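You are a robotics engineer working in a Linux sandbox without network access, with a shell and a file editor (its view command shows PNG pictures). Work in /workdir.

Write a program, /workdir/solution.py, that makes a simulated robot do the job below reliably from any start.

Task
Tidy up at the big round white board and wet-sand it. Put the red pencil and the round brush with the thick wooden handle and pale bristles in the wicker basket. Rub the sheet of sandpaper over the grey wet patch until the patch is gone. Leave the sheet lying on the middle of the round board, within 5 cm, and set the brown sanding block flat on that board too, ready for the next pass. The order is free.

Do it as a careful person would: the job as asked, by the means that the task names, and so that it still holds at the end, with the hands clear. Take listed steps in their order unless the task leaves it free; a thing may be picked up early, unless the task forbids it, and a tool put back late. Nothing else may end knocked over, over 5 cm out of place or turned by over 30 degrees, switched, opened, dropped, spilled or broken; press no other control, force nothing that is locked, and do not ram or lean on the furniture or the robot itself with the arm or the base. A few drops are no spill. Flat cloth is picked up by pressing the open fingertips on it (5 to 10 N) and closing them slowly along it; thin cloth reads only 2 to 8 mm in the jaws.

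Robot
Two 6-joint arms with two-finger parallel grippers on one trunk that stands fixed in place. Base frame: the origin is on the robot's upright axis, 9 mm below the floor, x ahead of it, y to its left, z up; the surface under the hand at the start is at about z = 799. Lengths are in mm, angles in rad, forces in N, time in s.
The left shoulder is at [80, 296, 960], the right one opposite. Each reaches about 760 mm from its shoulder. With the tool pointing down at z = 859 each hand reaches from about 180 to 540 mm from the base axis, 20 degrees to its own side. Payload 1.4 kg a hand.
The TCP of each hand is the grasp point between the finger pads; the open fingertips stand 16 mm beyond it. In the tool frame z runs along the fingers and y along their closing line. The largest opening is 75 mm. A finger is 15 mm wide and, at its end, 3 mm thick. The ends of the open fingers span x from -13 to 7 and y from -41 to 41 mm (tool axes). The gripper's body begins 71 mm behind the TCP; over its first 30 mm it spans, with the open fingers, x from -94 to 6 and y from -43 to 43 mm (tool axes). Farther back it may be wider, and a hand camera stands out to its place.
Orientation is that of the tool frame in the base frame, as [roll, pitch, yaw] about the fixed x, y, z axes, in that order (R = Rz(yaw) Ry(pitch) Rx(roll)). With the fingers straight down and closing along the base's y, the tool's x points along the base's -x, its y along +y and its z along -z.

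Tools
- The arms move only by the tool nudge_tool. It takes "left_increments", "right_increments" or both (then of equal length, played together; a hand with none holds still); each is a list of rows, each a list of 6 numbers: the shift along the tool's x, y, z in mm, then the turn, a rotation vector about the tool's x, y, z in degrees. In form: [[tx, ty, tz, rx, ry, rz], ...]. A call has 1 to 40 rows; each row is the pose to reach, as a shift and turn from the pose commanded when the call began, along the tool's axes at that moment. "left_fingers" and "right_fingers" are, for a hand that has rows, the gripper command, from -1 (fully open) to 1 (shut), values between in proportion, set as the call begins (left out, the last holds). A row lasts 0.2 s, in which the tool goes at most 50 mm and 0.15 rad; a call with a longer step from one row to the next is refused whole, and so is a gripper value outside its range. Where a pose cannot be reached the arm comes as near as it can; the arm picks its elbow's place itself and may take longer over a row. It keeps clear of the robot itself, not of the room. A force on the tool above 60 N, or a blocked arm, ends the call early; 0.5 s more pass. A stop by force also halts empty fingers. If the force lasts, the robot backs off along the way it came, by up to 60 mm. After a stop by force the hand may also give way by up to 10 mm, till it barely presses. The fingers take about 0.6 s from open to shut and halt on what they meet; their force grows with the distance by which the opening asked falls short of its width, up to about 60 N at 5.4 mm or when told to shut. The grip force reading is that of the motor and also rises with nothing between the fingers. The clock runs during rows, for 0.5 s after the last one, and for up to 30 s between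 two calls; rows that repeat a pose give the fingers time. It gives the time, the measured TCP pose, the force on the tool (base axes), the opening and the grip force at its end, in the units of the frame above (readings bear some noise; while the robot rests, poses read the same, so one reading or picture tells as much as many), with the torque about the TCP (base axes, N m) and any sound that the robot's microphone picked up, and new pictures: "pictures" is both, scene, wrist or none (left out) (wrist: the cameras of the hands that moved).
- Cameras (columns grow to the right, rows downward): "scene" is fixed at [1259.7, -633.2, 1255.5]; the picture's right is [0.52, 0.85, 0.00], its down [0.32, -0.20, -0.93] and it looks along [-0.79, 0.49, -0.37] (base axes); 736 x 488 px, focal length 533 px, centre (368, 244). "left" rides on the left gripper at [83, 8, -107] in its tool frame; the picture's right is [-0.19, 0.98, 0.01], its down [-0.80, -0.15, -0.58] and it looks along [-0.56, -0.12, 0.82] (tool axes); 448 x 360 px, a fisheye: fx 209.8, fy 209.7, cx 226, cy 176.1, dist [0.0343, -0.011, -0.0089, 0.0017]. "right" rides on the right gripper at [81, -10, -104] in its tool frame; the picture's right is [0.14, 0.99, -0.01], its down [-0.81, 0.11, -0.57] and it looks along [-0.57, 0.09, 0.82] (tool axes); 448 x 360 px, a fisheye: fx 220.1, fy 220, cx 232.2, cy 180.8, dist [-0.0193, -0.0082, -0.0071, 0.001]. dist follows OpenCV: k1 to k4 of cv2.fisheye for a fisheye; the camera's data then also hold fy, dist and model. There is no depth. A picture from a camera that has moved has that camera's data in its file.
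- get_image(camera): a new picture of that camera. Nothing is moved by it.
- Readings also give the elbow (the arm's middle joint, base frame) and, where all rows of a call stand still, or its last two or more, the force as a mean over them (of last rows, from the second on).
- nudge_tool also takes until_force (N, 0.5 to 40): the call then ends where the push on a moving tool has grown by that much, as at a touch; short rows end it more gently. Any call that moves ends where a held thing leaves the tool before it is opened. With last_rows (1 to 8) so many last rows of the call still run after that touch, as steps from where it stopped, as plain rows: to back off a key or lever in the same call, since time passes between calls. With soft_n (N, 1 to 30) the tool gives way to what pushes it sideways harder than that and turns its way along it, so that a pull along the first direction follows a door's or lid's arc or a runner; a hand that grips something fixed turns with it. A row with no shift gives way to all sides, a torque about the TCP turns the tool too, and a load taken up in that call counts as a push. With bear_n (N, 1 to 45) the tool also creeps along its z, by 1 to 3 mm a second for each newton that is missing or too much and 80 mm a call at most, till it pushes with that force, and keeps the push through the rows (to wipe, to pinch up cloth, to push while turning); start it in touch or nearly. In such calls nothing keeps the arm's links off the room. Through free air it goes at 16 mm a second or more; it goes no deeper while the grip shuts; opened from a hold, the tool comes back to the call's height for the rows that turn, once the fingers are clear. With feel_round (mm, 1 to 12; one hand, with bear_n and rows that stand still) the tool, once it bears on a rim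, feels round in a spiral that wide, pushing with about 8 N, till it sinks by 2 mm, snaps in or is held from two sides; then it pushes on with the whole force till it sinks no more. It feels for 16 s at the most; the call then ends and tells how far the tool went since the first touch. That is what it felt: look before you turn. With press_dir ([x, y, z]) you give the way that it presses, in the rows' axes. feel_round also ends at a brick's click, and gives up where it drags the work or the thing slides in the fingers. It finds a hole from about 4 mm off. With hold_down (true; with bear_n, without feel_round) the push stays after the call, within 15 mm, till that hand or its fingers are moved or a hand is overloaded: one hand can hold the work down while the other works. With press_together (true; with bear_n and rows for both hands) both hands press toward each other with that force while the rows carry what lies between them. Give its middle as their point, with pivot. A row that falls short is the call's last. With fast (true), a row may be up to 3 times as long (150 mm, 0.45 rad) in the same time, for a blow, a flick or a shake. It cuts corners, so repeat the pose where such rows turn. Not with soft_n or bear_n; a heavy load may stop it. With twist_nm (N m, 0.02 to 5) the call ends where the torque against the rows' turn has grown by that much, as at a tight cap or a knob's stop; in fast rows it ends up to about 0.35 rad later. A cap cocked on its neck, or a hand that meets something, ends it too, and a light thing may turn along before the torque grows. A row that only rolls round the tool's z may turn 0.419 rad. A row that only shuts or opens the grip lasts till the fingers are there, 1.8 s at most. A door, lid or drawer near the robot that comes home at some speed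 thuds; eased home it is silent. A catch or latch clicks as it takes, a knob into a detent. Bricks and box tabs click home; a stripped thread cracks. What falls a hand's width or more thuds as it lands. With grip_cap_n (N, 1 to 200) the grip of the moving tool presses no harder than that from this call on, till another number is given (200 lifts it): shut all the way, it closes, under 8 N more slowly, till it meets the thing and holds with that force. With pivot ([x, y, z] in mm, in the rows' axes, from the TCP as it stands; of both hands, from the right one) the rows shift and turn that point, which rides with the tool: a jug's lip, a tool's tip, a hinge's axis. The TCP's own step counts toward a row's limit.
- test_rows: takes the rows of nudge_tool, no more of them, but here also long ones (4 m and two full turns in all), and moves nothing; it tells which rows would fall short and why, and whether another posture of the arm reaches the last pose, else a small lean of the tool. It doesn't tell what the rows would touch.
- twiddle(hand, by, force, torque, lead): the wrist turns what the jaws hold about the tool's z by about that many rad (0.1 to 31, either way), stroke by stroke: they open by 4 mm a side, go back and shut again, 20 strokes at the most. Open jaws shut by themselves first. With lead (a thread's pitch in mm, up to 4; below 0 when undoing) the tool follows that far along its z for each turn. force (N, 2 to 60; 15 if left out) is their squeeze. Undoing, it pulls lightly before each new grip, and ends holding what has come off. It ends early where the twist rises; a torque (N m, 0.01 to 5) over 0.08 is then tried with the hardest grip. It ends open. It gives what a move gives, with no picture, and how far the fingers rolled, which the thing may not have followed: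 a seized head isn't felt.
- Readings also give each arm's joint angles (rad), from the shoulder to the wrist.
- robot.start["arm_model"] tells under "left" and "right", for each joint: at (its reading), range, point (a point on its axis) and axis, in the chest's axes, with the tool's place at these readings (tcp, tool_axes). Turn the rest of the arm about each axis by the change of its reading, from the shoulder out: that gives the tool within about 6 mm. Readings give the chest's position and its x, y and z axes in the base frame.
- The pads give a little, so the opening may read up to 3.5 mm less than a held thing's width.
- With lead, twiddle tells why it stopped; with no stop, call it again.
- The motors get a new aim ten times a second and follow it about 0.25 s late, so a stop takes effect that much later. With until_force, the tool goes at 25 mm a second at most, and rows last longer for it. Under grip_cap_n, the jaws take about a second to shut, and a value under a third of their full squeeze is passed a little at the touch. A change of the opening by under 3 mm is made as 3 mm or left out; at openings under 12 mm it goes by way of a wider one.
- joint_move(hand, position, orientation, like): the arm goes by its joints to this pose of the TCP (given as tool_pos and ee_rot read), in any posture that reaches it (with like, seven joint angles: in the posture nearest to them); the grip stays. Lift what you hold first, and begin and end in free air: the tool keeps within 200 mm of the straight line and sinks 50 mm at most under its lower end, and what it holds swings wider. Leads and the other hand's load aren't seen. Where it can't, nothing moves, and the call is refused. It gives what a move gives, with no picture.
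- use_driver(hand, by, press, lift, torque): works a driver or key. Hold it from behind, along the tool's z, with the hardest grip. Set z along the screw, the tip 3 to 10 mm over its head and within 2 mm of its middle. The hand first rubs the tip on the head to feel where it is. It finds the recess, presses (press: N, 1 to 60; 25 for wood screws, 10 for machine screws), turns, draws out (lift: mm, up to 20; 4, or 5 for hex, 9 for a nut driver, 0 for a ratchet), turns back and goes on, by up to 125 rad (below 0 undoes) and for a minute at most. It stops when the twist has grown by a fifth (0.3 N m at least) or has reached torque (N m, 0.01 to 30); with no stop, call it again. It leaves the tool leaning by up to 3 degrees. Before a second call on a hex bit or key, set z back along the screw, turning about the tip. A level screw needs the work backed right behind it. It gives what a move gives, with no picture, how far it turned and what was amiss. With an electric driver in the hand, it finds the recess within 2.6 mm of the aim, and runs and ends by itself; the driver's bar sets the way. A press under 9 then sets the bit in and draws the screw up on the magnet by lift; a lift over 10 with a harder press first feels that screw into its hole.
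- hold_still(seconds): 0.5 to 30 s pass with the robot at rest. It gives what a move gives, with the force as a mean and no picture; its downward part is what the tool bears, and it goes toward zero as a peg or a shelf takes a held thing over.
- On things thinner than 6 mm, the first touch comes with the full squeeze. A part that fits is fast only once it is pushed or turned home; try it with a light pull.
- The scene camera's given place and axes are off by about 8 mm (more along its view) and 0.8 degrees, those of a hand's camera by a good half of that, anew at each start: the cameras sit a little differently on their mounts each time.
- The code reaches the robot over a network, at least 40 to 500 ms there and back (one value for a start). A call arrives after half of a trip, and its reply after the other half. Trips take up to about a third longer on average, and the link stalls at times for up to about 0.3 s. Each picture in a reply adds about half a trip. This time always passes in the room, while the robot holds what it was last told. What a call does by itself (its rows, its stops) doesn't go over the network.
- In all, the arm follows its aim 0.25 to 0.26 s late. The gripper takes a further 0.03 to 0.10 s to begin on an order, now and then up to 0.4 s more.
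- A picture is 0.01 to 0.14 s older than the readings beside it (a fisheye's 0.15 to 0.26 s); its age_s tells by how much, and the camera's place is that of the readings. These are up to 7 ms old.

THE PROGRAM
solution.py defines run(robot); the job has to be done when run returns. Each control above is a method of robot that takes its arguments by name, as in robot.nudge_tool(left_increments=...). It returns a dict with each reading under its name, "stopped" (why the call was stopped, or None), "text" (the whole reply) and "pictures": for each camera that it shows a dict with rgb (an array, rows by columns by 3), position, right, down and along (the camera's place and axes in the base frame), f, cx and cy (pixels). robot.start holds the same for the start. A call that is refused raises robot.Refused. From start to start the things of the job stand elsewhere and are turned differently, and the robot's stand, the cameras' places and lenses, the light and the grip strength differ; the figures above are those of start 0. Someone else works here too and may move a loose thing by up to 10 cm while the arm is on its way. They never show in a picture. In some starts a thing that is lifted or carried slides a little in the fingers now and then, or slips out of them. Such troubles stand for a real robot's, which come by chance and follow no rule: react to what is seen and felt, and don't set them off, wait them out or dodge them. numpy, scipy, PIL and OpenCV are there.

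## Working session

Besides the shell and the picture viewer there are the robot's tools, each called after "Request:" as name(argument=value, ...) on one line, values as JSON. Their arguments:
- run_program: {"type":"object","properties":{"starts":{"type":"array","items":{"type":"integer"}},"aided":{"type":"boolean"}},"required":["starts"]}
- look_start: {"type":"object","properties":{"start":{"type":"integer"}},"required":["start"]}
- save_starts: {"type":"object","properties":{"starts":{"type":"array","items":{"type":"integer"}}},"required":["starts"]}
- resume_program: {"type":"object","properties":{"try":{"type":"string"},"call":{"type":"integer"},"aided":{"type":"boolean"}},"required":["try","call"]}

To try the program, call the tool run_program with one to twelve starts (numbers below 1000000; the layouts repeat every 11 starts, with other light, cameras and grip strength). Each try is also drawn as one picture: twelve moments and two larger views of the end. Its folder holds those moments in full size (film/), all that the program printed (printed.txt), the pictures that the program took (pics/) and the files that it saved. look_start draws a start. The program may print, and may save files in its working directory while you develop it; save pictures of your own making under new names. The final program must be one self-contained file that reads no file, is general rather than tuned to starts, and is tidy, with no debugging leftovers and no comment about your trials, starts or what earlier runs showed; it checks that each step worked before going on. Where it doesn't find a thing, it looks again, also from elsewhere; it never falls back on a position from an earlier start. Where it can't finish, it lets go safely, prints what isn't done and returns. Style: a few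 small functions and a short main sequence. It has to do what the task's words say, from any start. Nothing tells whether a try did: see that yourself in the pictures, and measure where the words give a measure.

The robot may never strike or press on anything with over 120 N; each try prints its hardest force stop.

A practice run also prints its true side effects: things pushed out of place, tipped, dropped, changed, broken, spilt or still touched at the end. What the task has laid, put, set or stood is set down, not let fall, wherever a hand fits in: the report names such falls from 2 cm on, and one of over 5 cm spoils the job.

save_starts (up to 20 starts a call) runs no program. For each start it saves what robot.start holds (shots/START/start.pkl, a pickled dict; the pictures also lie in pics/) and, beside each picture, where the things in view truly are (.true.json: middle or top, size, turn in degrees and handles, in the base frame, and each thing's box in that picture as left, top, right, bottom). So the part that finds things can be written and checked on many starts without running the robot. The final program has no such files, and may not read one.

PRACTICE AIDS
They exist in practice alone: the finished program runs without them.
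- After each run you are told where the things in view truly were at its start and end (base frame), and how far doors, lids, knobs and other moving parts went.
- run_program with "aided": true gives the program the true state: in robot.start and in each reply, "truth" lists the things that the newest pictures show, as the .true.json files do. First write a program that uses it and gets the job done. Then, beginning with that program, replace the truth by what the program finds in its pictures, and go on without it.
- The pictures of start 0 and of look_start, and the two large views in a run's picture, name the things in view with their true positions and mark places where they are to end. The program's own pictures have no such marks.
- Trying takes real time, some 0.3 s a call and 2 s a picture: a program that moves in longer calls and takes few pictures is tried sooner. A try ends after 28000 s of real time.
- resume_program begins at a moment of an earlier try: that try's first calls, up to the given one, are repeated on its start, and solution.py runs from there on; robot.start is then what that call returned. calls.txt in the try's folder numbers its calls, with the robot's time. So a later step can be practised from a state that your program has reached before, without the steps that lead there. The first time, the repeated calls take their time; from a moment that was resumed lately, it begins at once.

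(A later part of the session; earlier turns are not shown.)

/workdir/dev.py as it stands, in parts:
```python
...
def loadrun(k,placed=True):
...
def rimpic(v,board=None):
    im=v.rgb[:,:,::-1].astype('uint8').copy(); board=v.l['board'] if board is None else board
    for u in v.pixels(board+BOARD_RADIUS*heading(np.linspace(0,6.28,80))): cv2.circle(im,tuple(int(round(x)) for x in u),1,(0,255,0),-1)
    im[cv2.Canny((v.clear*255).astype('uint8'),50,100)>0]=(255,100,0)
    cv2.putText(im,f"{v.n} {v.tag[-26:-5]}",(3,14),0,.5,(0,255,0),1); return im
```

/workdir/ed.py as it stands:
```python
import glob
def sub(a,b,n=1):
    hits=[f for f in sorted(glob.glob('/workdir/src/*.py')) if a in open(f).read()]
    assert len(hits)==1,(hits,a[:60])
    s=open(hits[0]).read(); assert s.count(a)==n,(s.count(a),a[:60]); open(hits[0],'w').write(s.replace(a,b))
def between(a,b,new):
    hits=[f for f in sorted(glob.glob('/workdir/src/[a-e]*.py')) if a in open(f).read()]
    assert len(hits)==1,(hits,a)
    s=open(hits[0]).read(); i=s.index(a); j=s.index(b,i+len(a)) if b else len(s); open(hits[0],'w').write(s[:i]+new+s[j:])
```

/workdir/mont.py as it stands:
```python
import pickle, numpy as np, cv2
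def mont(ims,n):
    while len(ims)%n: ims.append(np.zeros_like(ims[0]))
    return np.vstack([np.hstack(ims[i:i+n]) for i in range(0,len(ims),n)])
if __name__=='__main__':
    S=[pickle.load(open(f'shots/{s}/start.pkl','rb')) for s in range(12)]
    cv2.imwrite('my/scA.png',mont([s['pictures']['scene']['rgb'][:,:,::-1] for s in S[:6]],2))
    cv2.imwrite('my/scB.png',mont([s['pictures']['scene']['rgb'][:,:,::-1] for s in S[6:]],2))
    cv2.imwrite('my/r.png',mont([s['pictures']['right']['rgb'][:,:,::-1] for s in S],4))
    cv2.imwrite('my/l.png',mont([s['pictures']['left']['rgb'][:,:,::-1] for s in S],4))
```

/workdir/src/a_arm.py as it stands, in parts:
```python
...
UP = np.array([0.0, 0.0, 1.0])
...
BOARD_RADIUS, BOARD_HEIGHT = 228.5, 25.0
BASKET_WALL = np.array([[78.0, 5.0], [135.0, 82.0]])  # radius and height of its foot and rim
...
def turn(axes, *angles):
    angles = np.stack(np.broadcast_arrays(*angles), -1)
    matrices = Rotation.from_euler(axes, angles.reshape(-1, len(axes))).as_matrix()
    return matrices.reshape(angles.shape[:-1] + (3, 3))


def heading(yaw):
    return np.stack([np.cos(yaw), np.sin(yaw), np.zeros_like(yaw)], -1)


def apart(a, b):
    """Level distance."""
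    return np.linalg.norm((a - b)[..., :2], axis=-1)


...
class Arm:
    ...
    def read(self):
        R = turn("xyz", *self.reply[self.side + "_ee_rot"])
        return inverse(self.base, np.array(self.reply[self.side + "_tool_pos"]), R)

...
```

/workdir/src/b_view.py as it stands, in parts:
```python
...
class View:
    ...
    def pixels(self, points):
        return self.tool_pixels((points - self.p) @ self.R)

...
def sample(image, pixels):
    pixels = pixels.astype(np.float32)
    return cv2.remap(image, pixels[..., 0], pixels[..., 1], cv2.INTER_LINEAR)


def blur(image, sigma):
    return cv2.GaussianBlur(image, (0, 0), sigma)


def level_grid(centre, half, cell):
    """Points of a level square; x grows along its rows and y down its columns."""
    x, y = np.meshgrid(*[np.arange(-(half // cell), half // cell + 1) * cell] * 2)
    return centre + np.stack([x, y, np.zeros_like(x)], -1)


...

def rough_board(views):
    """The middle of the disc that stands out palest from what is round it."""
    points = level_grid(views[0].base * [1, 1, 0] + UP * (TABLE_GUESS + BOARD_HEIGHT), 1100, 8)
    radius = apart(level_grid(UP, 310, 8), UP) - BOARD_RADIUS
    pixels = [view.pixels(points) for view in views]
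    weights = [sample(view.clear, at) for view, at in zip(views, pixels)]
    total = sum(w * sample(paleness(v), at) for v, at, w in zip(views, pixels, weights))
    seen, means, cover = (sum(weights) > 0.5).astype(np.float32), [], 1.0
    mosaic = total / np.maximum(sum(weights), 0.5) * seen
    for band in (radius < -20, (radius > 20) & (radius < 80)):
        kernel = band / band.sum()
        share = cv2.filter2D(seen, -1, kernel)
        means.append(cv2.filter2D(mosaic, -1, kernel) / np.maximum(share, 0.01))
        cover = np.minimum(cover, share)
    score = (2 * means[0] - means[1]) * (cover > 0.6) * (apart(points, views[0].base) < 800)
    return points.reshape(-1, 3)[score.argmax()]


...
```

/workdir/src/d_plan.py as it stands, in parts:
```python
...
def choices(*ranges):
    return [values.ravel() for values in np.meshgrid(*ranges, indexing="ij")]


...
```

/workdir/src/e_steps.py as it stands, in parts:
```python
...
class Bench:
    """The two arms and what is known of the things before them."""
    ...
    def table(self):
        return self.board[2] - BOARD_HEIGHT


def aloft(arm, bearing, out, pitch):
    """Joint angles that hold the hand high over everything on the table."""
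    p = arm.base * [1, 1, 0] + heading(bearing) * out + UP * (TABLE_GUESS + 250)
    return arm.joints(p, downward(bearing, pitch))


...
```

```bash
cd /workdir && grep -n "home_in\b.*brush\|TROUBLE" runs/009_start11/out.txt | head; n=$(grep -n "# home_in brush" runs/009_start11/out.txt | head -1 | cut -d: -f1); sed -n "$((n-3)),$((n+32))p" runs/009_start11/out.txt | cut -c1-170
```

```text
77:# home_in brush left cost 4.5 [548.7  23.2 816.2] zaxis [ 19.5  -0.7 -53.6] pitch 0
102:# home_in brush left cost 4.5 [548.7  23.2 816.2] zaxis [ 19.5  -0.7 -53.6] pitch 0
  l carry/pick/home_in/look/snap t88 [547.   21.8 883.9] e [-1.6 -1.4  7.8] F [0.7, 0.0, 1.4] w 64.0 
# fit_rim v13 [-0.1 -0.7  0.5  0.5 -1.1 -0.4] [ 529.  -297.9  820.9] shift [-0.5 -1.6  0.4]
# truth brush [556.0, 47.0, 818.0] -92.0 1
# home_in brush left cost 4.5 [548.7  23.2 816.2] zaxis [ 19.5  -0.7 -53.6] pitch 0
  l carry/pick/settle t90 [546.7  22.7 869. ] e [-1.9 -0.5  4.9] F [7.1, -5.3, 1.5] w 64.0 
  l carry/pick/sink t90 [547.4  21.6 865.1] e [-2.  -1.9  5.9] F [-12.2, 9.8, -0.9] w 64.0 
  l carry/pick/sink t91 [548.5  21.9 860.6] e [-1.4 -2.1  6.4] F [4.9, -5.5, 0.8] w 64.0 
  l carry/pick/sink t92 [549.4  22.  858.3] e [-0.5 -2.5  9.1] F [-2.4, 0.4, 0.2] w 64.0 
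  l carry/pick/sink t93 [549.5  22.1 851.3] e [-0.5 -2.4  7.1] F [-6.0, 4.8, 1.3] w 64.0 
  l carry/pick/sink t94 [548.3  23.  843.1] e [-1.4 -2.   3.9] F [1.0, -0.8, 0.3] w 64.0 
  l carry/pick/sink t95 [549.   22.9 837.4] e [-0.8 -2.1  3.2] F [2.2, -2.0, 1.8] w 64.0 
  l carry/pick/sink t96 [548.1  23.4 830.8] e [-1.6 -1.8  1.6] F [2.1, -3.2, 2.3] w 63.9 
  l carry/pick/sink t97 [548.1  23.3 830.6] e [-1.8 -1.8  6.4] F [7.4, -6.8, 4.0] w 64.0 
  l carry/pick/sink t98 [548.1  23.4 830.5] e [-2.  -1.7 11.3] F [6.3, -5.8, 6.4] w 64.0 
  l carry/pick/sink t99 [548.1  23.3 830.3] e [-1.9 -1.8 16.1] F [7.4, -6.5, 6.4] w 64.0 
  r rise t101 [ 292.4 -425.4 1050.9] e [ 4.2 -0.8  1.8] F [2.5, 0.5, 1.2] w 21.3 
  l rise t104 [ 484.8   66.  1021.3] e [ 2.2  3.1 -7.7] F [-1.9, 2.4, -2.9] w 64.0 
  r look/snap t105 [ 292.4 -425.4 1050.9] e [ 4.2 -0.8  1.8] F [2.4, -0.5, 0.7] w 21.3 
# fit_rim v14 [ 0.1 -0.6 -0.1  1.6  0.3  0.5] [ 529.  -297.9  820.9] shift [-0.2  0.5  0.2]
# truth brush [556.0, 47.0, 818.0] -92.0 1
  l carry/pick/home_in/travel t108 [528.   26.  946.1] e [-0.2  2.2  3.5] F [-3.2, 3.1, -0.9] w 64.0 
  l carry/pick/home_in/look/snap t108 [528.   26.  946.1] e [-0.2  2.2  3.5] F [-4.4, 3.7, -0.6] w 64.0 
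# fit_rim v15 [ 0.  -0.7  0.5  0.6 -0.8 -0.5] [ 529.  -297.9  820.9] shift [-0.7 -0.8 -0.2]
# truth brush [556.0, 47.0, 818.0] -92.0 1
  l carry/pick/home_in t110 [546.   20.  880.4] e [-2.7 -3.2  4.3] F [0.3, -0.1, 0.3] w 64.0 
  l carry/pick/home_in/look/snap t111 [547.   19.9 880.7] e [-1.7 -3.3  4.5] F [-0.7, -0.1, 1.3] w 64.0 
# fit_rim v16 [-0.1 -0.7  0.5  0.5 -1.2 -0.3] [ 529.  -297.9  820.9] shift [-0.6 -1.4  0.1]
# truth brush [556.0, 47.0, 818.0] -92.0 1
# home_in brush left cost 4.5 [548.7  23.2 816.2] zaxis [ 19.5  -0.7 -53.6] pitch 0
  l carry/pick/settle t112 [548.7  20.3 870.9] e [ 0.1 -2.9  6.7] F [4.7, -4.9, 1.9] w 64.0 
  l carry/pick/sink t114 [547.3  23.5 860.9] e [-1.3 -0.8  1.7] F [-3.8, 3.0, -1.1] w 64.0 
  l carry/pick/sink t114 [547.8  24.4 854.7] e [-1.4  0.2  0.5] F [0.1, -0.4, 0.3] w 64.0 
  l carry/pick/sink t116 [548.2  24.  850.1] e [-1.3  0.3  0.9] F [5.6, -4.3, 1.0] w 64.0 
  l carry/pick/sink t117 [549.2  23.6 848.1] e [-0.5  0.2  3.9] F [2.5, -2.5, 0.5] w 64.0 
  l carry/pick/sink t118 [548.1  23.9 841.6] e [-1.4  0.7  2.4] F [-1.9, 1.5, 1.7] w 64.0 
  l carry/pick/sink t118 [549.5  23.2 840.6] e [-0.2  0.3  6.4] F [-6.1, 3.5, 1.0] w 64.0 
```

```bash
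cd /workdir && cat > t5.py <<'E'
exec(open('dev.py').read())
V=loadrun('9_10'); W=loadrun('9_11')
ims=[rimpic(V[i]) for i in (12,13,16)]+[rimpic(W[i]) for i in (13,16,17)]
cv2.imwrite('my/a.png',mont(ims,3))
for v in (V[13],W[13]):
    print(v.l['TR']['round wax brush'], v.l['TR']['round board'], v.l['board'], v.l['spots']['brush'])
E
python3 t5.py; sed -n 108,118p runs/009_start11/out.txt | cut -c1-150; grep -h -B2 "pick/look/snap" runs/009_*/out.txt | grep -v "^--" | cut -c1-130 | awk 'NR%3==2'; grep -h "# home_in" runs/009_*/out.txt
```

```text
{'name': 'round wax brush', 'centre': [532.0, -43.0, 799.0], 'size': [178.0, 38.0, 38.0], 'yaw': 78.0, 'tilt': 1, 'foot_top_z': [778.0, 820.0], 't': 81.0} {'name': 'round board', 'centre': [433.0, -367.0, 793.0], 'size': [457.0, 457.0, 25.0], 'yaw': 84.0, 'tilt': 0, 'foot_top_z': [781.0, 806.0], 't': 81.0} [ 454.1 -367.2  807.8] (array([553.1, -43.2, 800.8]), np.float64(1.361356816555577))
{'name': 'round wax brush', 'centre': [556.0, 47.0, 818.0], 'size': [178.0, 38.0, 38.0], 'yaw': -92.0, 'tilt': 1, 'foot_top_z': [796.0, 839.0], 't': 88.3} {'name': 'round board', 'centre': [535.0, -298.0, 811.0], 'size': [457.0, 457.0, 25.0], 'yaw': 95.0, 'tilt': 0, 'foot_top_z': [799.0, 824.0], 't': 88.3} [ 529.  -297.9  820.9] (array([550. ,  47.1, 814.9]), np.float64(-1.6057029118347832))
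  l carry/pick/sink t118 [548.1  23.9 841.6] e [-1.4  0.7  2.4] F [-1.9, 1.5, 1.7] w 64.0 
  l carry/pick/sink t118 [549.5  23.2 840.6] e [-0.2  0.3  6.4] F [-6.1, 3.5, 1.0] w 64.0 
  l carry/pick/sink t120 [549.7  22.8 835.6] e [ 0.3 -0.1  6.4] F [7.4, -5.2, 0.4] w 64.0 
  l carry/pick/sink t120 [549.   23.1 830.5] e [0.  0.  6.3] F [0.8, -0.4, 0.6] w 64.0 
  l carry/pick/sink t121 [549.1  23.  830.6] e [ 0.3 -0.1 11.4] F [10.0, -7.3, 4.7] w 64.0 
  l carry/pick/sink t122 [548.9  22.9 829.8] e [ 0.1 -0.2 15.6] F [2.1, -2.6, 5.7] w 64.0 
  l carry/pick/look/snap t123 [548.8  22.9 829.9] e [ 0.  -0.2 15.7] F [3.1, -2.7, 6.1] w 64.0 
# fit_rim v17 [-0.  -0.7  0.6  0.7 -1.  -0.2] [ 529.  -297.9  820.9] shift [-1.3 -0.1 -0.8]
  l carry/pick/grip t126 [549.9  23.  829.3] e [ 1.7 -1.4 16.1] F [-5.5, 4.0, 2.8] w 36.0 
  l carry/pick t127 [549.5  23.9 860.7] e [ 0.8  0.8 -0.5] F [5.9, -4.3, -0.3] w 35.9 
  l carry/set_down/travel t132 [410.5 159.2 950.3] e [ 0.2  0.1 -6.9] F [5.8, -2.6, 0.2] w 35.9 
  r carry/pick/sink t45 [ 466.1 -217.3  829.1] e [ 2.5 -1.9 17. ] F [-1.3, -1.1, 5.9] w 35.8 
  r carry/pick/sink t204 [318.  -97.3 804.4] e [2.1 1.1 5.3] F [-0.1, 1.0, 4.2] w 74.6 
  r carry/pick/sink t44 [ 517.6 -113.4  844.5] e [ 2.   3.7 13.8] F [9.6, 4.0, 6.5] w 35.9 
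  l carry/pick/sink t122 [548.9  22.9 829.8] e [ 0.1 -0.2 15.6] F [2.1, -2.6, 5.7] w 64.0 
  r carry/pick/sink t222 [326.1 -54.3 825.8] e [ 2.4  2.9 18.1] F [-0.8, -0.5, 10.0] w 74.9 
  r carry/pick/sink t45 [ 491.1 -600.3  830.8] e [ 0.3 -2.4 18.2] F [3.8, -4.1, 7.4] w 36.0 
  r carry/pick/sink t90 [ 536.3 -459.8  808.7] e [ 2.1 -1.  16.4] F [5.5, -2.3, 6.0] w 63.9 
  r carry/pick/sink t176 [ 333.2 -450.9  816.1] e [ 1.9 -3.1  6.7] F [-0.2, -0.6, 4.6] w 74.7 
  r carry/pick/sink t47 [ 514.9 -238.8  838.4] e [ 0.7  1.  16.5] F [9.9, 2.6, 7.2] w 36.0 
  r carry/pick/sink t96 [593.7 -84.  819.8] e [ 1.8 -0.1 14.1] F [9.2, 2.7, 6.5] w 64.3 
  r carry/pick/sink t191 [ 320.2 -106.6  822.8] e [1.2 1.4 3. ] F [0.9, -0.1, 1.5] w 74.8 
  r carry/pick/sink t44 [ 458.3 -210.5  834.7] e [ 2.7 -0.8 16.9] F [3.8, 0.0, 9.1] w 35.9 
  r carry/pick/sink t94 [538.9 -53.1 817.2] e [-5.7 -0.7 17.3] F [6.3, 4.1, 7.7] w 64.1 
  r carry/pick/sink t186 [264.2 -94.6 810.9] e [1.9 2.6 6.1] F [-0.2, -0.3, 4.9] w 74.8 
  r carry/pick/sink t40 [ 510.7 -154.3  831.2] e [ 2.4  0.5 16.7] F [9.8, 3.3, 7.6] w 35.9 
  r carry/pick/sink t88 [573.1  67.4 818.9] e [ 2.2  0.  14.7] F [9.9, 4.3, 6.2] w 64.5 
  r carry/pick/sink t182 [300.4 -34.1 810.7] e [2.8 0.9 6.2] F [-0.2, -0.7, 3.9] w 74.9 
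# home_in pencil right cost 0.2 [ 466.1 -217.2  823.8] zaxis [  0.   0. -57.] pitch 0
# home_in brush right cost 5.1 [543.8 -87.1 800. ] zaxis [  6.8   8.7 -55.9] pitch 10
# home_in brush right cost 5.0 [543.8 -87.1 800. ] zaxis [  6.8   8.7 -55.9] pitch 10
# home_in brush right cost 5.0 [543.8 -87.1 800. ] zaxis [  6.8   8.7 -55.9] pitch 10
# home_in block right cost 0.0 [318.1 -97.2 804.8] zaxis [  0.  -0. -57.] pitch 0
# home_in pencil right cost 2.1 [ 516.  -114.3  837.8] zaxis [  9.8   1.5 -56.1] pitch 10
# home_in brush left cost 4.5 [548.7  23.2 816.2] zaxis [ 19.5  -0.7 -53.6] pitch 0
# home_in brush left cost 4.5 [548.7  23.2 816.2] zaxis [ 19.5  -0.7 -53.6] pitch 0
# home_in block right cost 2.6 [325.8 -55.6 823.8] zaxis [  6.   12.5 -55.3] pitch 10
# home_in pencil right cost 1.7 [ 489.9 -599.4  829.6] zaxis [ 14.7  -0.5 -55.1] pitch 15
# home_in brush right cost 1.2 [ 535.3 -459.5  804.3] zaxis [  9.5  -2.7 -56.1] pitch 10
# home_in block right cost 2.9 [ 332.2 -450.9  815.3] zaxis [  9.7   9.9 -55.3] pitch 10
# home_in pencil right cost 0.2 [ 514.8 -238.8  833.9] zaxis [  0.   0. -57.] pitch 0
# home_in brush right cost 8.0 [592.9 -84.4 812.8] zaxis [ 13.4  21.9 -50.9] pitch 25
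# home_in block right cost 3.0 [ 320.6 -106.7  820.9] zaxis [ 12.    7.1 -55.3] pitch 10
# home_in pencil right cost 0.0 [ 457.8 -210.3  829.8] zaxis [  0.  -0. -57.] pitch 0
# home_in brush right cost 2.0 [540.2 -52.3 806.8] zaxis [  9.8   5.1 -55.9] pitch 5
# home_in block right cost 0.0 [263.8 -95.3 810.8] zaxis [  0.  -0. -57.] pitch 0
# home_in pencil right cost 1.1 [ 510.  -154.4  826.5] zaxis [  4.5   2.2 -56.8] pitch 5
# home_in brush right cost 6.5 [571.6  66.3 806.2] zaxis [ 15.   18.6 -51.7] pitch -15
# home_in block right cost 1.3 [300.5 -34.5 810.5] zaxis [  7.5   8.1 -55.9] pitch 10
```

View /workdir/my/a.png

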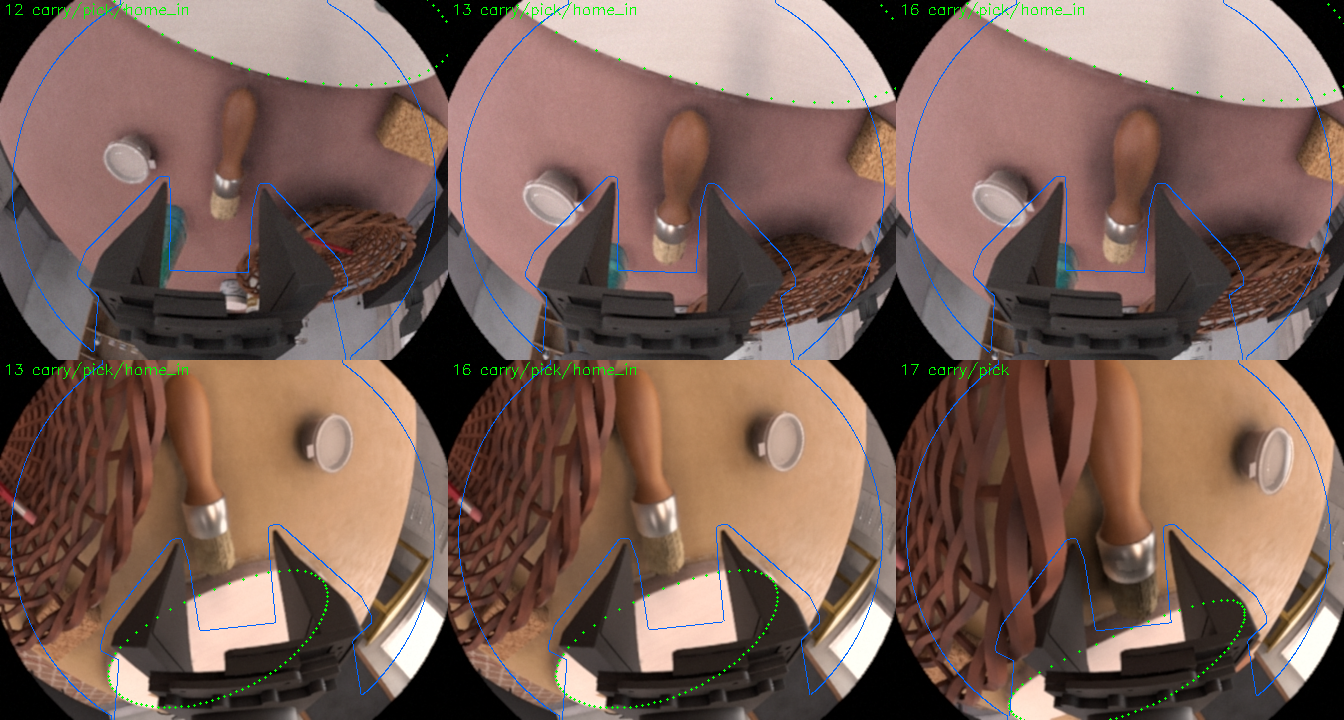

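```bash
cd /workdir && cat > t5.py <<'E'
exec(open('dev.py').read())
RUNS=['8_0','8_1','8_2','8_5','9_10','9_11','9_12','9_16','9_3','9_6']
ims=[]
for k in RUNS:
    V=loadrun(k); b=V[0].l['board']
    pts=level_grid(b+[0,220,-8],480,2.2)
    tot=0;W=0
    for v in V[:7]:
        g=level_grid(b,200,10); px=v.pixels(g); ok=(sample(v.clear,px)>.9)&(apart(g,b)<210)
        c=sample(v.rgb,px)[ok]; white=np.percentile(c,70,axis=0) if len(c)>20 else np.array([200,200,200.])
        if k in('8_0','9_11'): print(k,v.side,len(c),white)
        px=v.pixels(pts); d=pts-v.eye; w=sample(v.clear,px)*(-d[...,2]/np.linalg.norm(d,axis=-1))**8
        tot=tot+w[...,None]*sample(v.rgb/white.astype('f')*230,px); W=W+w
    im=(tot/(W[...,None]+1e-9)).clip(0,255)[...,::-1].astype('uint8')
    im=np.ascontiguousarray(im.transpose(1,0,2)[::-1,::-1][60:-90]); cv2.putText(im,k,(3,14),0,.5,(0,255,0),1); ims.append(im)
cv2.imwrite('my/a.png',mont(ims,3))
E
python3 t5.py
```

```text
8_0 left 907 [227.5 216.7 215.9]
8_0 left 1108 [240.  229.3 229.9]
8_0 right 801 [195.  182.1 182.7]
8_0 right 1175 [210.2 197.8 199.2]
8_0 right 1031 [214.  201.3 203.8]
8_0 right 1067 [225.9 211.9 212.7]
8_0 right 654 [211.1 197.  197.1]
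9_11 left 978 [246.  210.2 193.9]
9_11 left 1135 [248.2 212.  195.3]
9_11 right 859 [206.6 191.7 192. ]
9_11 right 1166 [215.2 200.2 201.2]
9_11 right 1027 [227.8 211.6 212.6]
9_11 right 1190 [230.5 214.  215. ]
9_11 right 869 [215.8 200.  200.5]
```

View /workdir/my/a.png

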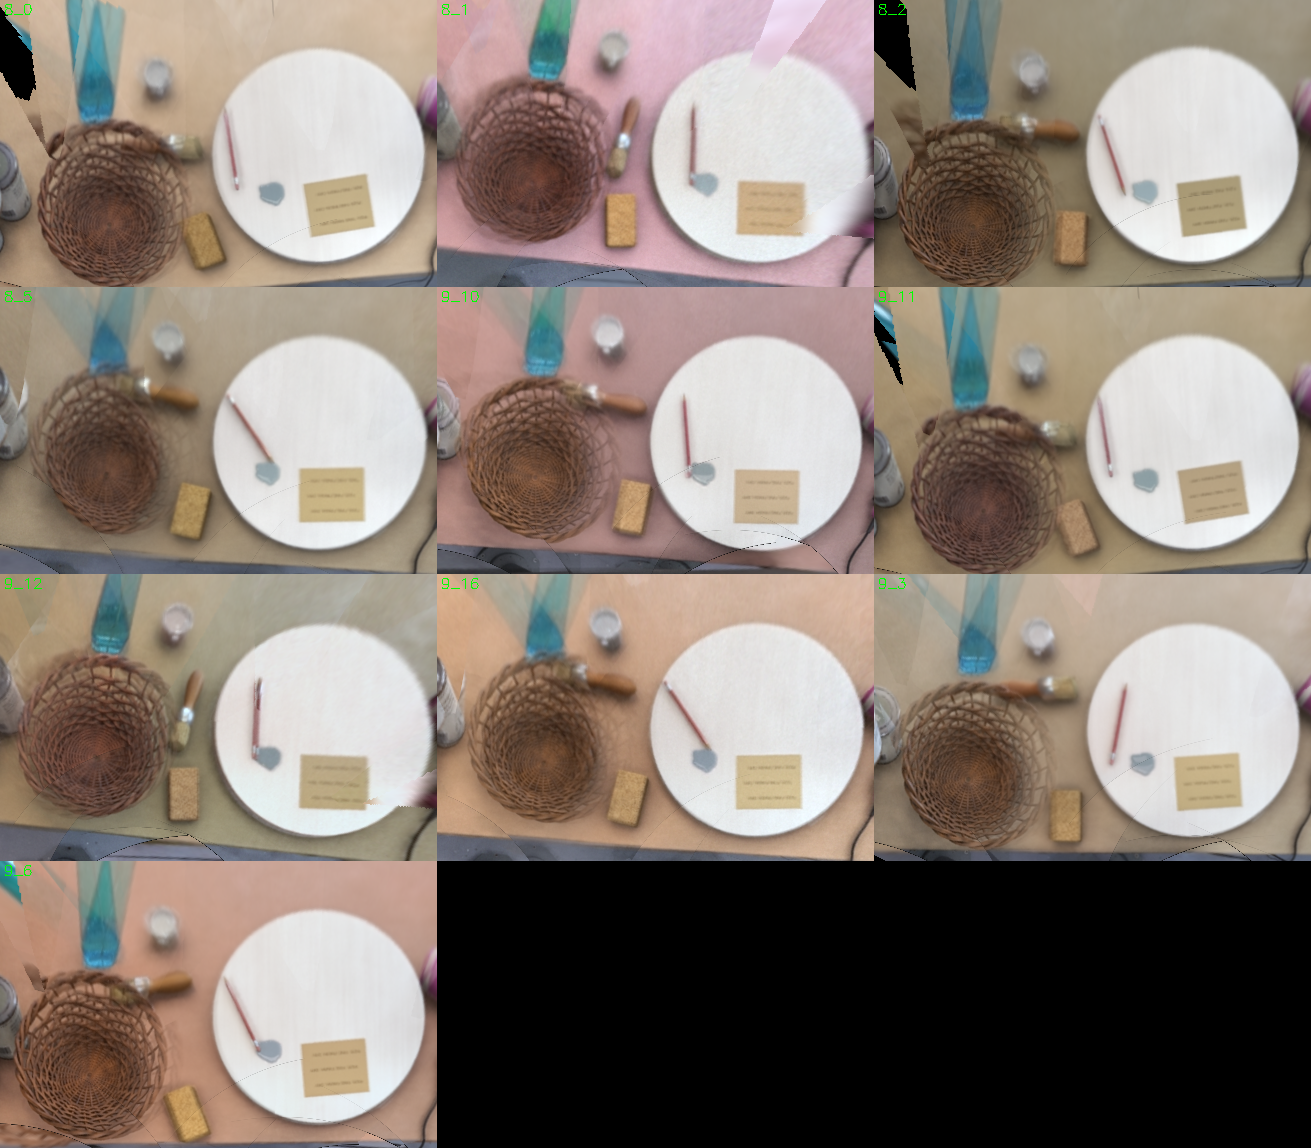

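```bash
cd /workdir && cat > src/c_find.py <<'E'

# ---------------------------------------------------------------- finding things

Spot = namedtuple("Spot", "p yaw")

# Bounds of redness, yellowness and lightness, as logarithms against the board's white.
RED = [0.35, -0.25, -2.2], [1.5, 0.3, -0.5]
WOOD = [0.3, 0.25, -1.9], [1.0, 1.3, -0.5]
STEEL = [-0.1, -0.1, -1.6], [0.2, 0.25, 0.2]
BRISTLE = [0.0, 0.2, -1.5], [0.35, 0.7, -0.2]
CORK = [0.15, 0.25, -1.1], [0.5, 1.0, -0.2]
PAPER = [0.0, 0.12, -0.7], [0.3, 0.55, -0.05]
WICKER = [0.2, 0.1, -2.5], [0.9, 0.9, -0.7]

# How each thing looks from above. level: height of its outline over the support; middle: height
# of its middle; outline: one half of it, as runs of a colour along corners (length, width).
Look = namedtuple("Look", "level middle outline")
LOOKS = {
    "basket": Look(84, 45, [(WICKER, 143 * heading(np.linspace(np.pi, 0, 25))[:, :2])]),
    "pencil": Look(4, 4, [(RED, [(-72, 4), (72, 4)])]),
    "brush": Look(19, 19, [(WOOD, [(-89, 0), (-85, 11), (-68, 18), (-48, 18), (-14, 13), (8, 17)]),
                           (STEEL, [(11, 19), (38, 19)]),
                           (BRISTLE, [(42, 19), (84, 18), (89, 0)])]),
    "block": Look(30, 15, [(CORK, [(-55, 0), (-55, 31), (55, 31), (55, 0)])]),
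    "sheet": Look(0, 0, [(PAPER, [(-70, 0), (-70, 57), (70, 57), (70, 0)])]),
}
CELL, UNSEEN, GOOD_FIT = 2.0, 0.2, 0.4


def top_view(bench, views, points, behind_basket=False):
    """Redness, yellowness and lightness at a grid of points; NaN where no view shows them."""
    total, weights = 0, 0
    for view in views:
        clear, at, rays = view.clear.copy(), view.pixels(points), view.eye - points
        if "basket" in bench.spots and not behind_basket:
            foot, round_it = bench.spots["basket"].p - UP * 45, heading(np.linspace(0, 6.3, 40))
            wall = np.concatenate([foot + round_it * (r + 10) + UP * (z + 4) for r, z in BASKET_WALL])
            cv2.fillConvexPoly(clear, cv2.convexHull(view.pixels(wall).astype(np.int32)), 0)
        weight = sample(clear, at) * (rays[..., 2] / np.linalg.norm(rays, axis=-1)) ** 6
        total = total + weight[..., None] * sample(view.rgb / view.white, at)
        weights = weights + weight
    with np.errstate(invalid="ignore"):
        red, green, blue = np.log(blur(total, 0.6) / blur(weights, 0.6)[..., None] + 0.02).T
    colours = np.array([red - green, green - blue, green], np.float32).T
    return np.where(weights[..., None] > 1e-3, colours, np.float32(np.nan))


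def probes(outline):
    """Pairs of points just inside and outside an outline, and the inner ones' colour bounds."""
    pairs, bounds = [], []
    for colour, corners in outline:
        corners = np.array(corners) @ [1, 1j]
        for a, b in zip(corners, corners[1:]):
            count = max(round(abs(b - a) / 15), 1)
            for share in (np.arange(count) + 0.5) / count:
                pair = a + (b - a) * (share + np.array([-4j, 4j]) / abs(b - a))
                pairs += [pair, pair.conj()]
                bounds += [colour, colour]
    return np.array(pairs, np.complex64).T, np.array(bounds, np.float32)


def fit(colours, pairs, bounds, poses):
    """From 0 to 1: how well the outline shows at each pose (x, y from the grid's middle, yaw)."""
    poses = poses.astype(np.float32)
    at = (pairs[:, None] * np.exp(1j * poses[:, 2:]) + poses[:, :1] + 1j * poses[:, 1:2]) / CELL
    inner, outer = (sample(colours, np.dstack([a.real, a.imag]) + len(colours) // 2) for a in at)
    scale = np.array([1, 1, 0.25], np.float32)
    amiss = (inner - np.clip(inner, bounds[:, 0], bounds[:, 1])) ** 2 @ scale
    contrast = np.sqrt((inner - outer) ** 2 @ scale)
    return np.nan_to_num(contrast / (contrast + 0.15) / (1 + amiss / 0.08 ** 2), nan=UNSEEN).mean(1)


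def search(bench, views, name, centre, reach):
    """How well and where the thing fits best within reach of centre."""
    look = LOOKS[name]
    points = level_grid(centre, reach + 150, CELL)
    points[..., 2] = bench.support(points, name) + look.level
    colours = top_view(bench, views, points, name == "basket")
    pairs, bounds = probes(look.outline)
    step = np.array([5, 5, np.radians(7.5)])
    places = level_grid(0 * UP, reach, step[0]).reshape(-1, 3)
    yaws = np.arange({"basket": 1, "brush": 48}.get(name, 24)) * step[2]
    poses = (places + yaws[:, None, None] * UP).reshape(-1, 3)
    for _ in range(5):
        fits = np.concatenate([fit(colours, pairs, bounds, poses[i:i + 4000])
                               for i in range(0, len(poses), 4000)])
        best = poses[np.argsort(-fits)[:80]]
        step = step / 2
        poses = (best[:, None] + np.c_[(*choices(*[[-1, 0, 1]] * 3),)] * step).reshape(-1, 3)
    p = centre + best[0] * [1, 1, 0]
    p[2] = bench.support(p, name) + look.middle
    return fits.max(), Spot(p, best[0, 2])


E
python3 - <<'E'
import sys; sys.path.insert(0,'/workdir')
from ed import *
sub('''        return self.board[2] - BOARD_HEIGHT

''','''        return self.board[2] - BOARD_HEIGHT

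    def support(self, points, name):
        """Height of what the thing would rest on at these points."""
        on_board = (apart(points, self.board) < BOARD_RADIUS) & (name != "basket")
        return self.table() + BOARD_HEIGHT * on_board

''')
sub('''def rough_board(views):''','''def board_white(view, board, otherwise):
    """The board's colour in this picture."""
    points = level_grid(board, BOARD_RADIUS, 10)
    at = view.pixels(points)
    shown = (sample(view.clear, at) > 0.9) & (apart(points, board) < BOARD_RADIUS - 15)
    return np.percentile(sample(view.rgb, at)[shown], 70, axis=0) if shown.sum() > 60 else otherwise


def rough_board(views):''')
E
cat >> dev.py <<'E'
_lr=loadrun
def loadrun(k):
    V=_lr(k); W={'left':np.full(3,220.),'right':np.full(3,220.)}
    for v in V: v.white=W[v.side]=board_white(v,v.l['board'],W[v.side])
    return V
def benchof(v):
    b=Bench.__new__(Bench); b.board=v.l['board']; b.spots={}; return b
def outl(name,s):
    c=np.concatenate([np.array(c,float) for _,c in LOOKS[name].outline]); c=np.r_[c,c[::-1]*[1,-1]]
    return s.p+np.c_[c,np.full(len(c),LOOKS[name].level-LOOKS[name].middle)]@turn('Z',-s.yaw)
def drawn(v,spots):
    im=v.rgb[:,:,::-1].astype('uint8').copy()
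    for n,s in spots.items():
        if n in LOOKS:
            o=outl(n,Spot(*s)); o=np.concatenate([np.linspace(a,b,int(np.linalg.norm(a-b)/8)+2) for a,b in zip(o,np.roll(o,-1,0))])
            for u in v.pixels(o).round().astype(int): cv2.circle(im,(int(u[0]),int(u[1])),0,(0,255,0),-1)
    cv2.putText(im,f"{v.n} {v.tag[-26:-5]}",(3,14),0,.5,(0,255,0),1); return im
RUNS=['8_0','8_1','8_2','8_5','9_10','9_11','9_12','9_16','9_3','9_6']
E
cat > t5.py <<'E'
exec(open('dev.py').read())
from multiprocessing import Pool
cv2.setNumThreads(1)
def job(k):
    V=loadrun(k); b=benchof(V[0]); out=[]; T=V[7].l['spots']
    for n in LOOKS:
        t=time.time(); f,s=search(b,V[:7],n,b.board+[0,150,0],400); b.spots[n]=s
        out.append(f"{n} {f:.2f} d{s.p[:2]-T[n][0][:2]} {((np.degrees(s.yaw-T[n][1])+90)%(360 if n=='brush' else 180))-90:.0f} t{time.time()-t:.0f}")
    return k+' '+' | '.join(out)
for r in Pool(4).map(job,RUNS): print(r)
E
nproc; time python3 t5.py
```

```text
2
8_0 basket 0.61 d[-2.9  4.6] 89 t1 | pencil 0.60 d[-15.2  -0.8] -0 t2 | brush 0.47 d[-9.8  8.8] -9 t5 | block 0.57 d[-0.8  0.8] 2 t3 | sheet 0.63 d[ 1.2 -1.1] -81 t3
8_1 basket 0.57 d[0.8 2.8] -84 t1 | pencil 0.47 d[-14.9   1.4] 1 t3 | brush 0.35 d[-112.    23.3] 190 t5 | block 0.71 d[-0.9  3.2] -1 t3 | sheet 0.56 d[ 0.3 -2.3] 87 t3
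8_2 basket 0.59 d[-4.6 -2.7] 73 t1 | pencil 0.76 d[-3.7 -1.5] -1 t3 | brush 0.44 d[1.8 3.8] -3 t5 | block 0.56 d[-0.8  1. ] 0 t3 | sheet 0.65 d[0.3 0.1] -83 t3
8_5 basket 0.54 d[3.1 6.8] 79 t1 | pencil 0.63 d[-10.1  -4.9] -0 t3 | brush 0.42 d[-2.4  5.1] -4 t5 | block 0.60 d[-0.6  0.8] 1 t3 | sheet 0.64 d[ 2.2 -0.8] -90 t3
9_10 basket 0.55 d[-16.2   4.4] -13 t1 | pencil 0.80 d[8.  1.6] 0 t3 | brush 0.34 d[-0.2  4.4] -0 t5 | block 0.64 d[-1.5 -0.6] 1 t3 | sheet 0.59 d[-0.3 -0.8] 90 t3
9_11 basket 0.60 d[-2.   6.4] 89 t1 | pencil 0.53 d[-14.9  -0.4] -0 t3 | brush 0.45 d[-9.8  8.4] -10 t5 | block 0.51 d[-0.1  1.8] 1 t3 | sheet 0.63 d[ 1.2 -1.7] -81 t3
9_12 basket 0.58 d[ 0.8 -1.2] -87 t1 | pencil 0.64 d[-16.2   2.3] 1 t3 | brush 0.38 d[11.4 -2.6] -2 t5 | block 0.57 d[0.9 3.2] -1 t3 | sheet 0.60 d[ 1.9 -1.4] 89 t3
9_16 basket 0.58 d[3.4 6.2] 79 t1 | pencil 0.79 d[-4.1 -0.9] -0 t3 | brush 0.45 d[-4.6  3.2] 3 t5 | block 0.58 d[0.4 1.4] 0 t3 | sheet 0.63 d[ 2.2 -0.8] -90 t3
9_3 basket 0.61 d[ 2.4 -0.9] -75 t0 | pencil 0.77 d[7.8 0.6] 1 t1 | brush 0.48 d[-0.1  1.4] 0 t2 | block 0.55 d[-0.7  0.9] 0 t1 | sheet 0.64 d[ 1.1 -0.4] -86 t2
9_6 basket 0.60 d[5.4 1.9] 90 t0 | pencil 0.66 d[-14.8  -5.3] -0 t1 | brush 0.46 d[-4.2  1.7] 1 t2 | block 0.62 d[-1.1  1.8] -0 t1 | sheet 0.66 d[0.4 0.1] -85 t2
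real	0m36.750s
user	1m11.328s
sys	0m1.378s
```

```bash
cd /workdir && cat > t6.py <<'E'
exec(open('dev.py').read())
np.set_printoptions(precision=2)
ims=[]
for k in RUNS:
    V=loadrun(k); b=benchof(V[0]); row=[]; line=k
    for n in ('pencil','brush','block'):
        c=[v for v in V if 'home_in' in v.tag and n in v.l['spots'] and apart(v.p,v.l['spots'][n][0])<75]
        v=c[0]; b.spots={'basket':Spot(*v.l['spots']['basket'])}
        f,s=search(b,[v],n,v.l['spots'][n][0],25)
        x,y=np.meshgrid(np.arange(-100,100,.5),np.arange(-40,40,.5)); pts=s.p+np.dstack([x,y,0*x+LOOKS[n].level-LOOKS[n].middle])@turn('Z',-s.yaw)
        im=(sample(v.rgb/v.white,v.pixels(pts))*235).clip(0,255)[...,::-1].astype('uint8').copy()
        for _,o in LOOKS[n].outline:
            for sg in (1,-1):
                for q in np.array(o)*[1,sg]: cv2.circle(im,(int(q[0]*2+200),int(q[1]*2+80)),1,(0,255,0),-1)
        cv2.putText(im,f"{k} {f:.2f}",(3,44 if n!='block' else 24),0,.45,(0,255,0),1); row.append(im[26:-26] if n!='block' else cv2.resize(im[10:-10],None,fx=108/140,fy=108/140))
        col=top_view(b,[v],pts)
        def st(x0,x1,w): 
            a=col[(x>x0)&(x<x1)&(abs(y)<w)]; return np.nanpercentile(a,[10,90],axis=0).T.ravel()
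        for r in {'pencil':[(-50,50,2)],'brush':[(-75,-40,15),(14,35,15),(48,80,14)],'block':[(-48,48,25)]}[n]: line+=' '+str(st(*r))
    print(line); ims.append(np.hstack(row))
cv2.imwrite('my/a.png',np.vstack(ims))
E
python3 t6.py 2>&1 | sed 's/  */ /g; s/0\././g'
```

```text
Traceback (most recent call last):
 File "/workdir/t6.py", line 8, in <module>
 v=c[0]; b.spots={'basket':Spot(*v.l['spots']['basket'])}
 ~^^^
IndexError: list index out of range
```

View /workdir/my/a.png

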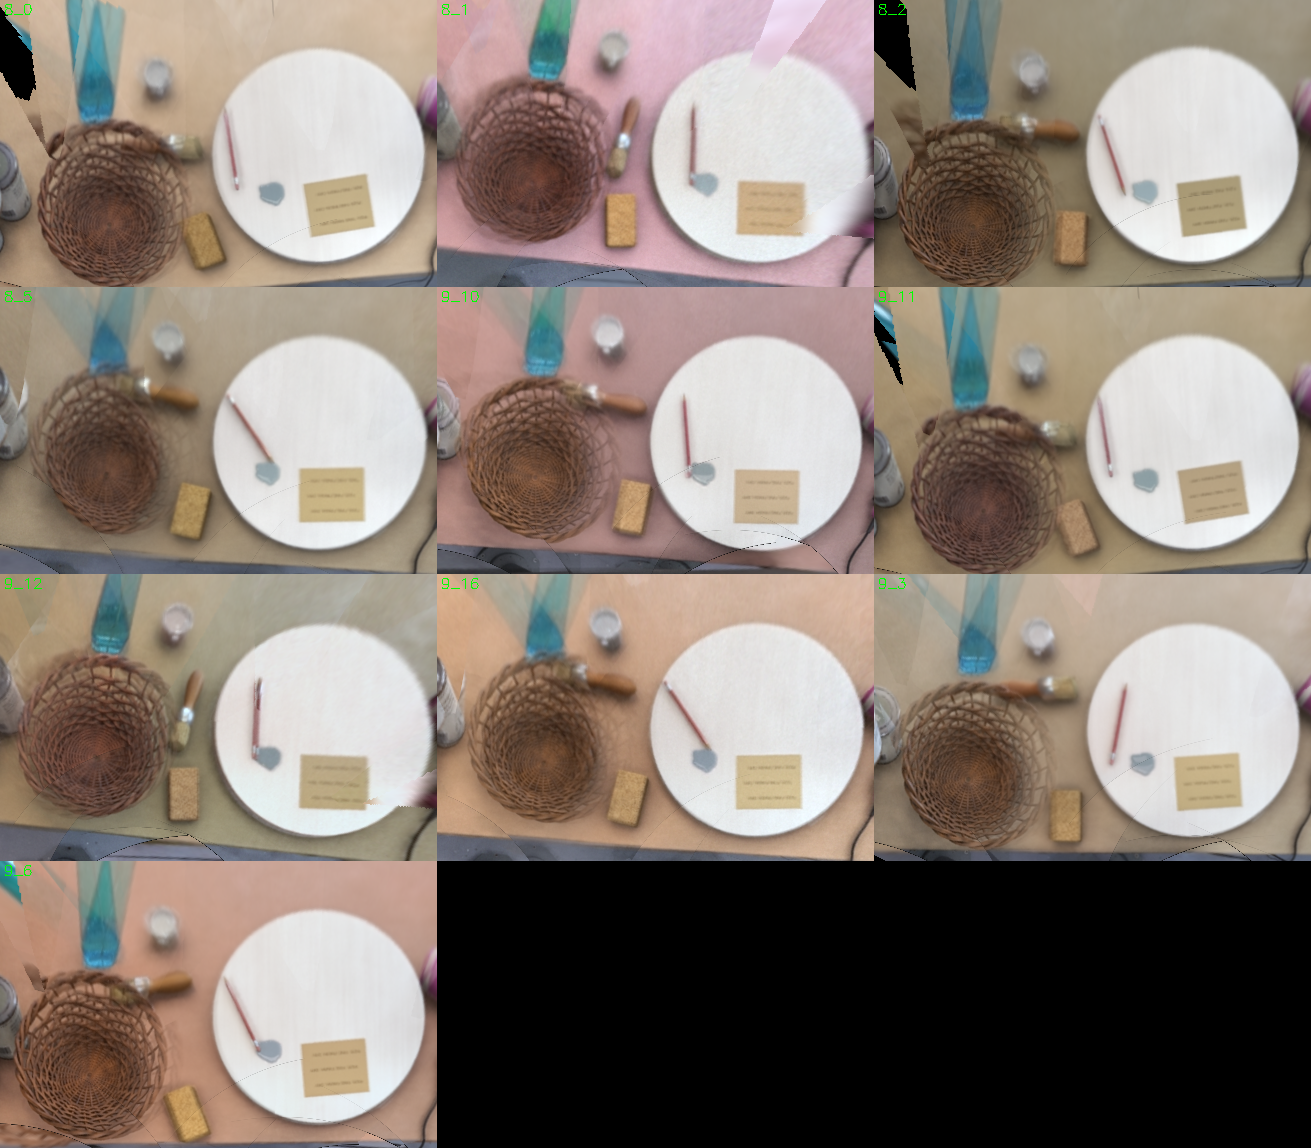

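```bash
cd /workdir && sed -i "s/v=c\[0\];/v=(c+[V[4]])[0]; v.l['spots']={**V[7].l['spots'],**v.l['spots']};/" t6.py && python3 t6.py 2>&1 | sed 's/  */ /g; s/0\././g'
```

```text
8_0 [ .67 .81 -.13 -.08 -1.31 -1.1 ] [ .23 .41 .21 .39 -1.25 -.44] [-.05 .01 -.03 .01 -.59 .1 ] [ .07 .1 .21 .25 -.46 -.23] [ .21 .24 .43 .49 -.59 -.47]
8_1 [ .57 .77 -.13 -.06 -1.27 -.96] [ .27 .42 .11 .21 -1.06 -.59] [-.05 .09 -.05 .05 -.93 -.24] [ .08 .16 .17 .22 -.69 -.32] [ .21 .25 .34 .41 -.39 -.28]
8_2 [ .4 .87 -.05 .03 -1.3 -.75] [ .29 .38 .26 .5 -1.12 -.79] [-.04 .06 -.02 .07 -.94 -.04] [ .08 .13 .25 .32 -.77 -.45] [ .23 .27 .34 .38 -.57 -.45]
8_5 [ .58 .75 .1 .15 -1.27 -1.06] [ .27 .31 .35 .5 -.8 -.53] [-.05 .24 -. .35 -.64 .18] [ .01 .07 .07 .31 -.62 -.03] [ .18 .21 .42 .47 -.49 -.38]
9_10 [ .26 .82 -.18 -.02 -1.28 -.44] [ .31 .36 .12 .23 -.89 -.8 ] [-.04 .11 -.02 .03 -.85 .08] [ .08 .13 .15 .19 -.48 -.15] [ .19 .25 .26 .32 -.64 -.4 ]
9_11 [ .58 .74 -.15 -.1 -1.3 -1.04] [ .2 .38 .22 .38 -1.25 -.44] [-.09 -. -.03 .03 -.58 .1 ] [ .05 .09 .21 .25 -.5 -.26] [ .18 .24 .23 .28 -.68 -.46]
9_12 [ .71 .84 -.1 -.04 -1.25 -1.07] [ .26 .42 .21 .42 -1.05 -.51] [-.05 .12 -.09 .06 -.88 .01] [ .1 .18 .2 .29 -.66 -.35] [ .17 .23 .25 .34 -.7 -.45]
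9_16 [ .7 .9 -.04 .05 -1.42 -1.18] [ .29 .36 .31 .43 -1. -.83] [-.02 .11 -.01 .1 -.72 -.05] [ .04 .12 .08 .3 -.69 -.13] [ .21 .27 .32 .41 -.59 -.38]
9_3 [ .64 .88 -.13 -.06 -1.4 -1.15] [ .31 .47 .37 .49 -1.21 -.43] [-.06 .06 -.03 .05 -.77 .11] [ .08 .16 .23 .34 -.5 -.11] [ .16 .22 .32 .41 -.72 -.53]
9_6 [ .65 .8 -.03 .04 -1.35 -1.13] [ .29 .36 .26 .52 -.99 -.62] [-.09 .08 -.04 .08 -.76 .18] [ .09 .14 .29 .37 -.53 -.19] [ .2 .27 .38 .5 -.59 -.37]
```

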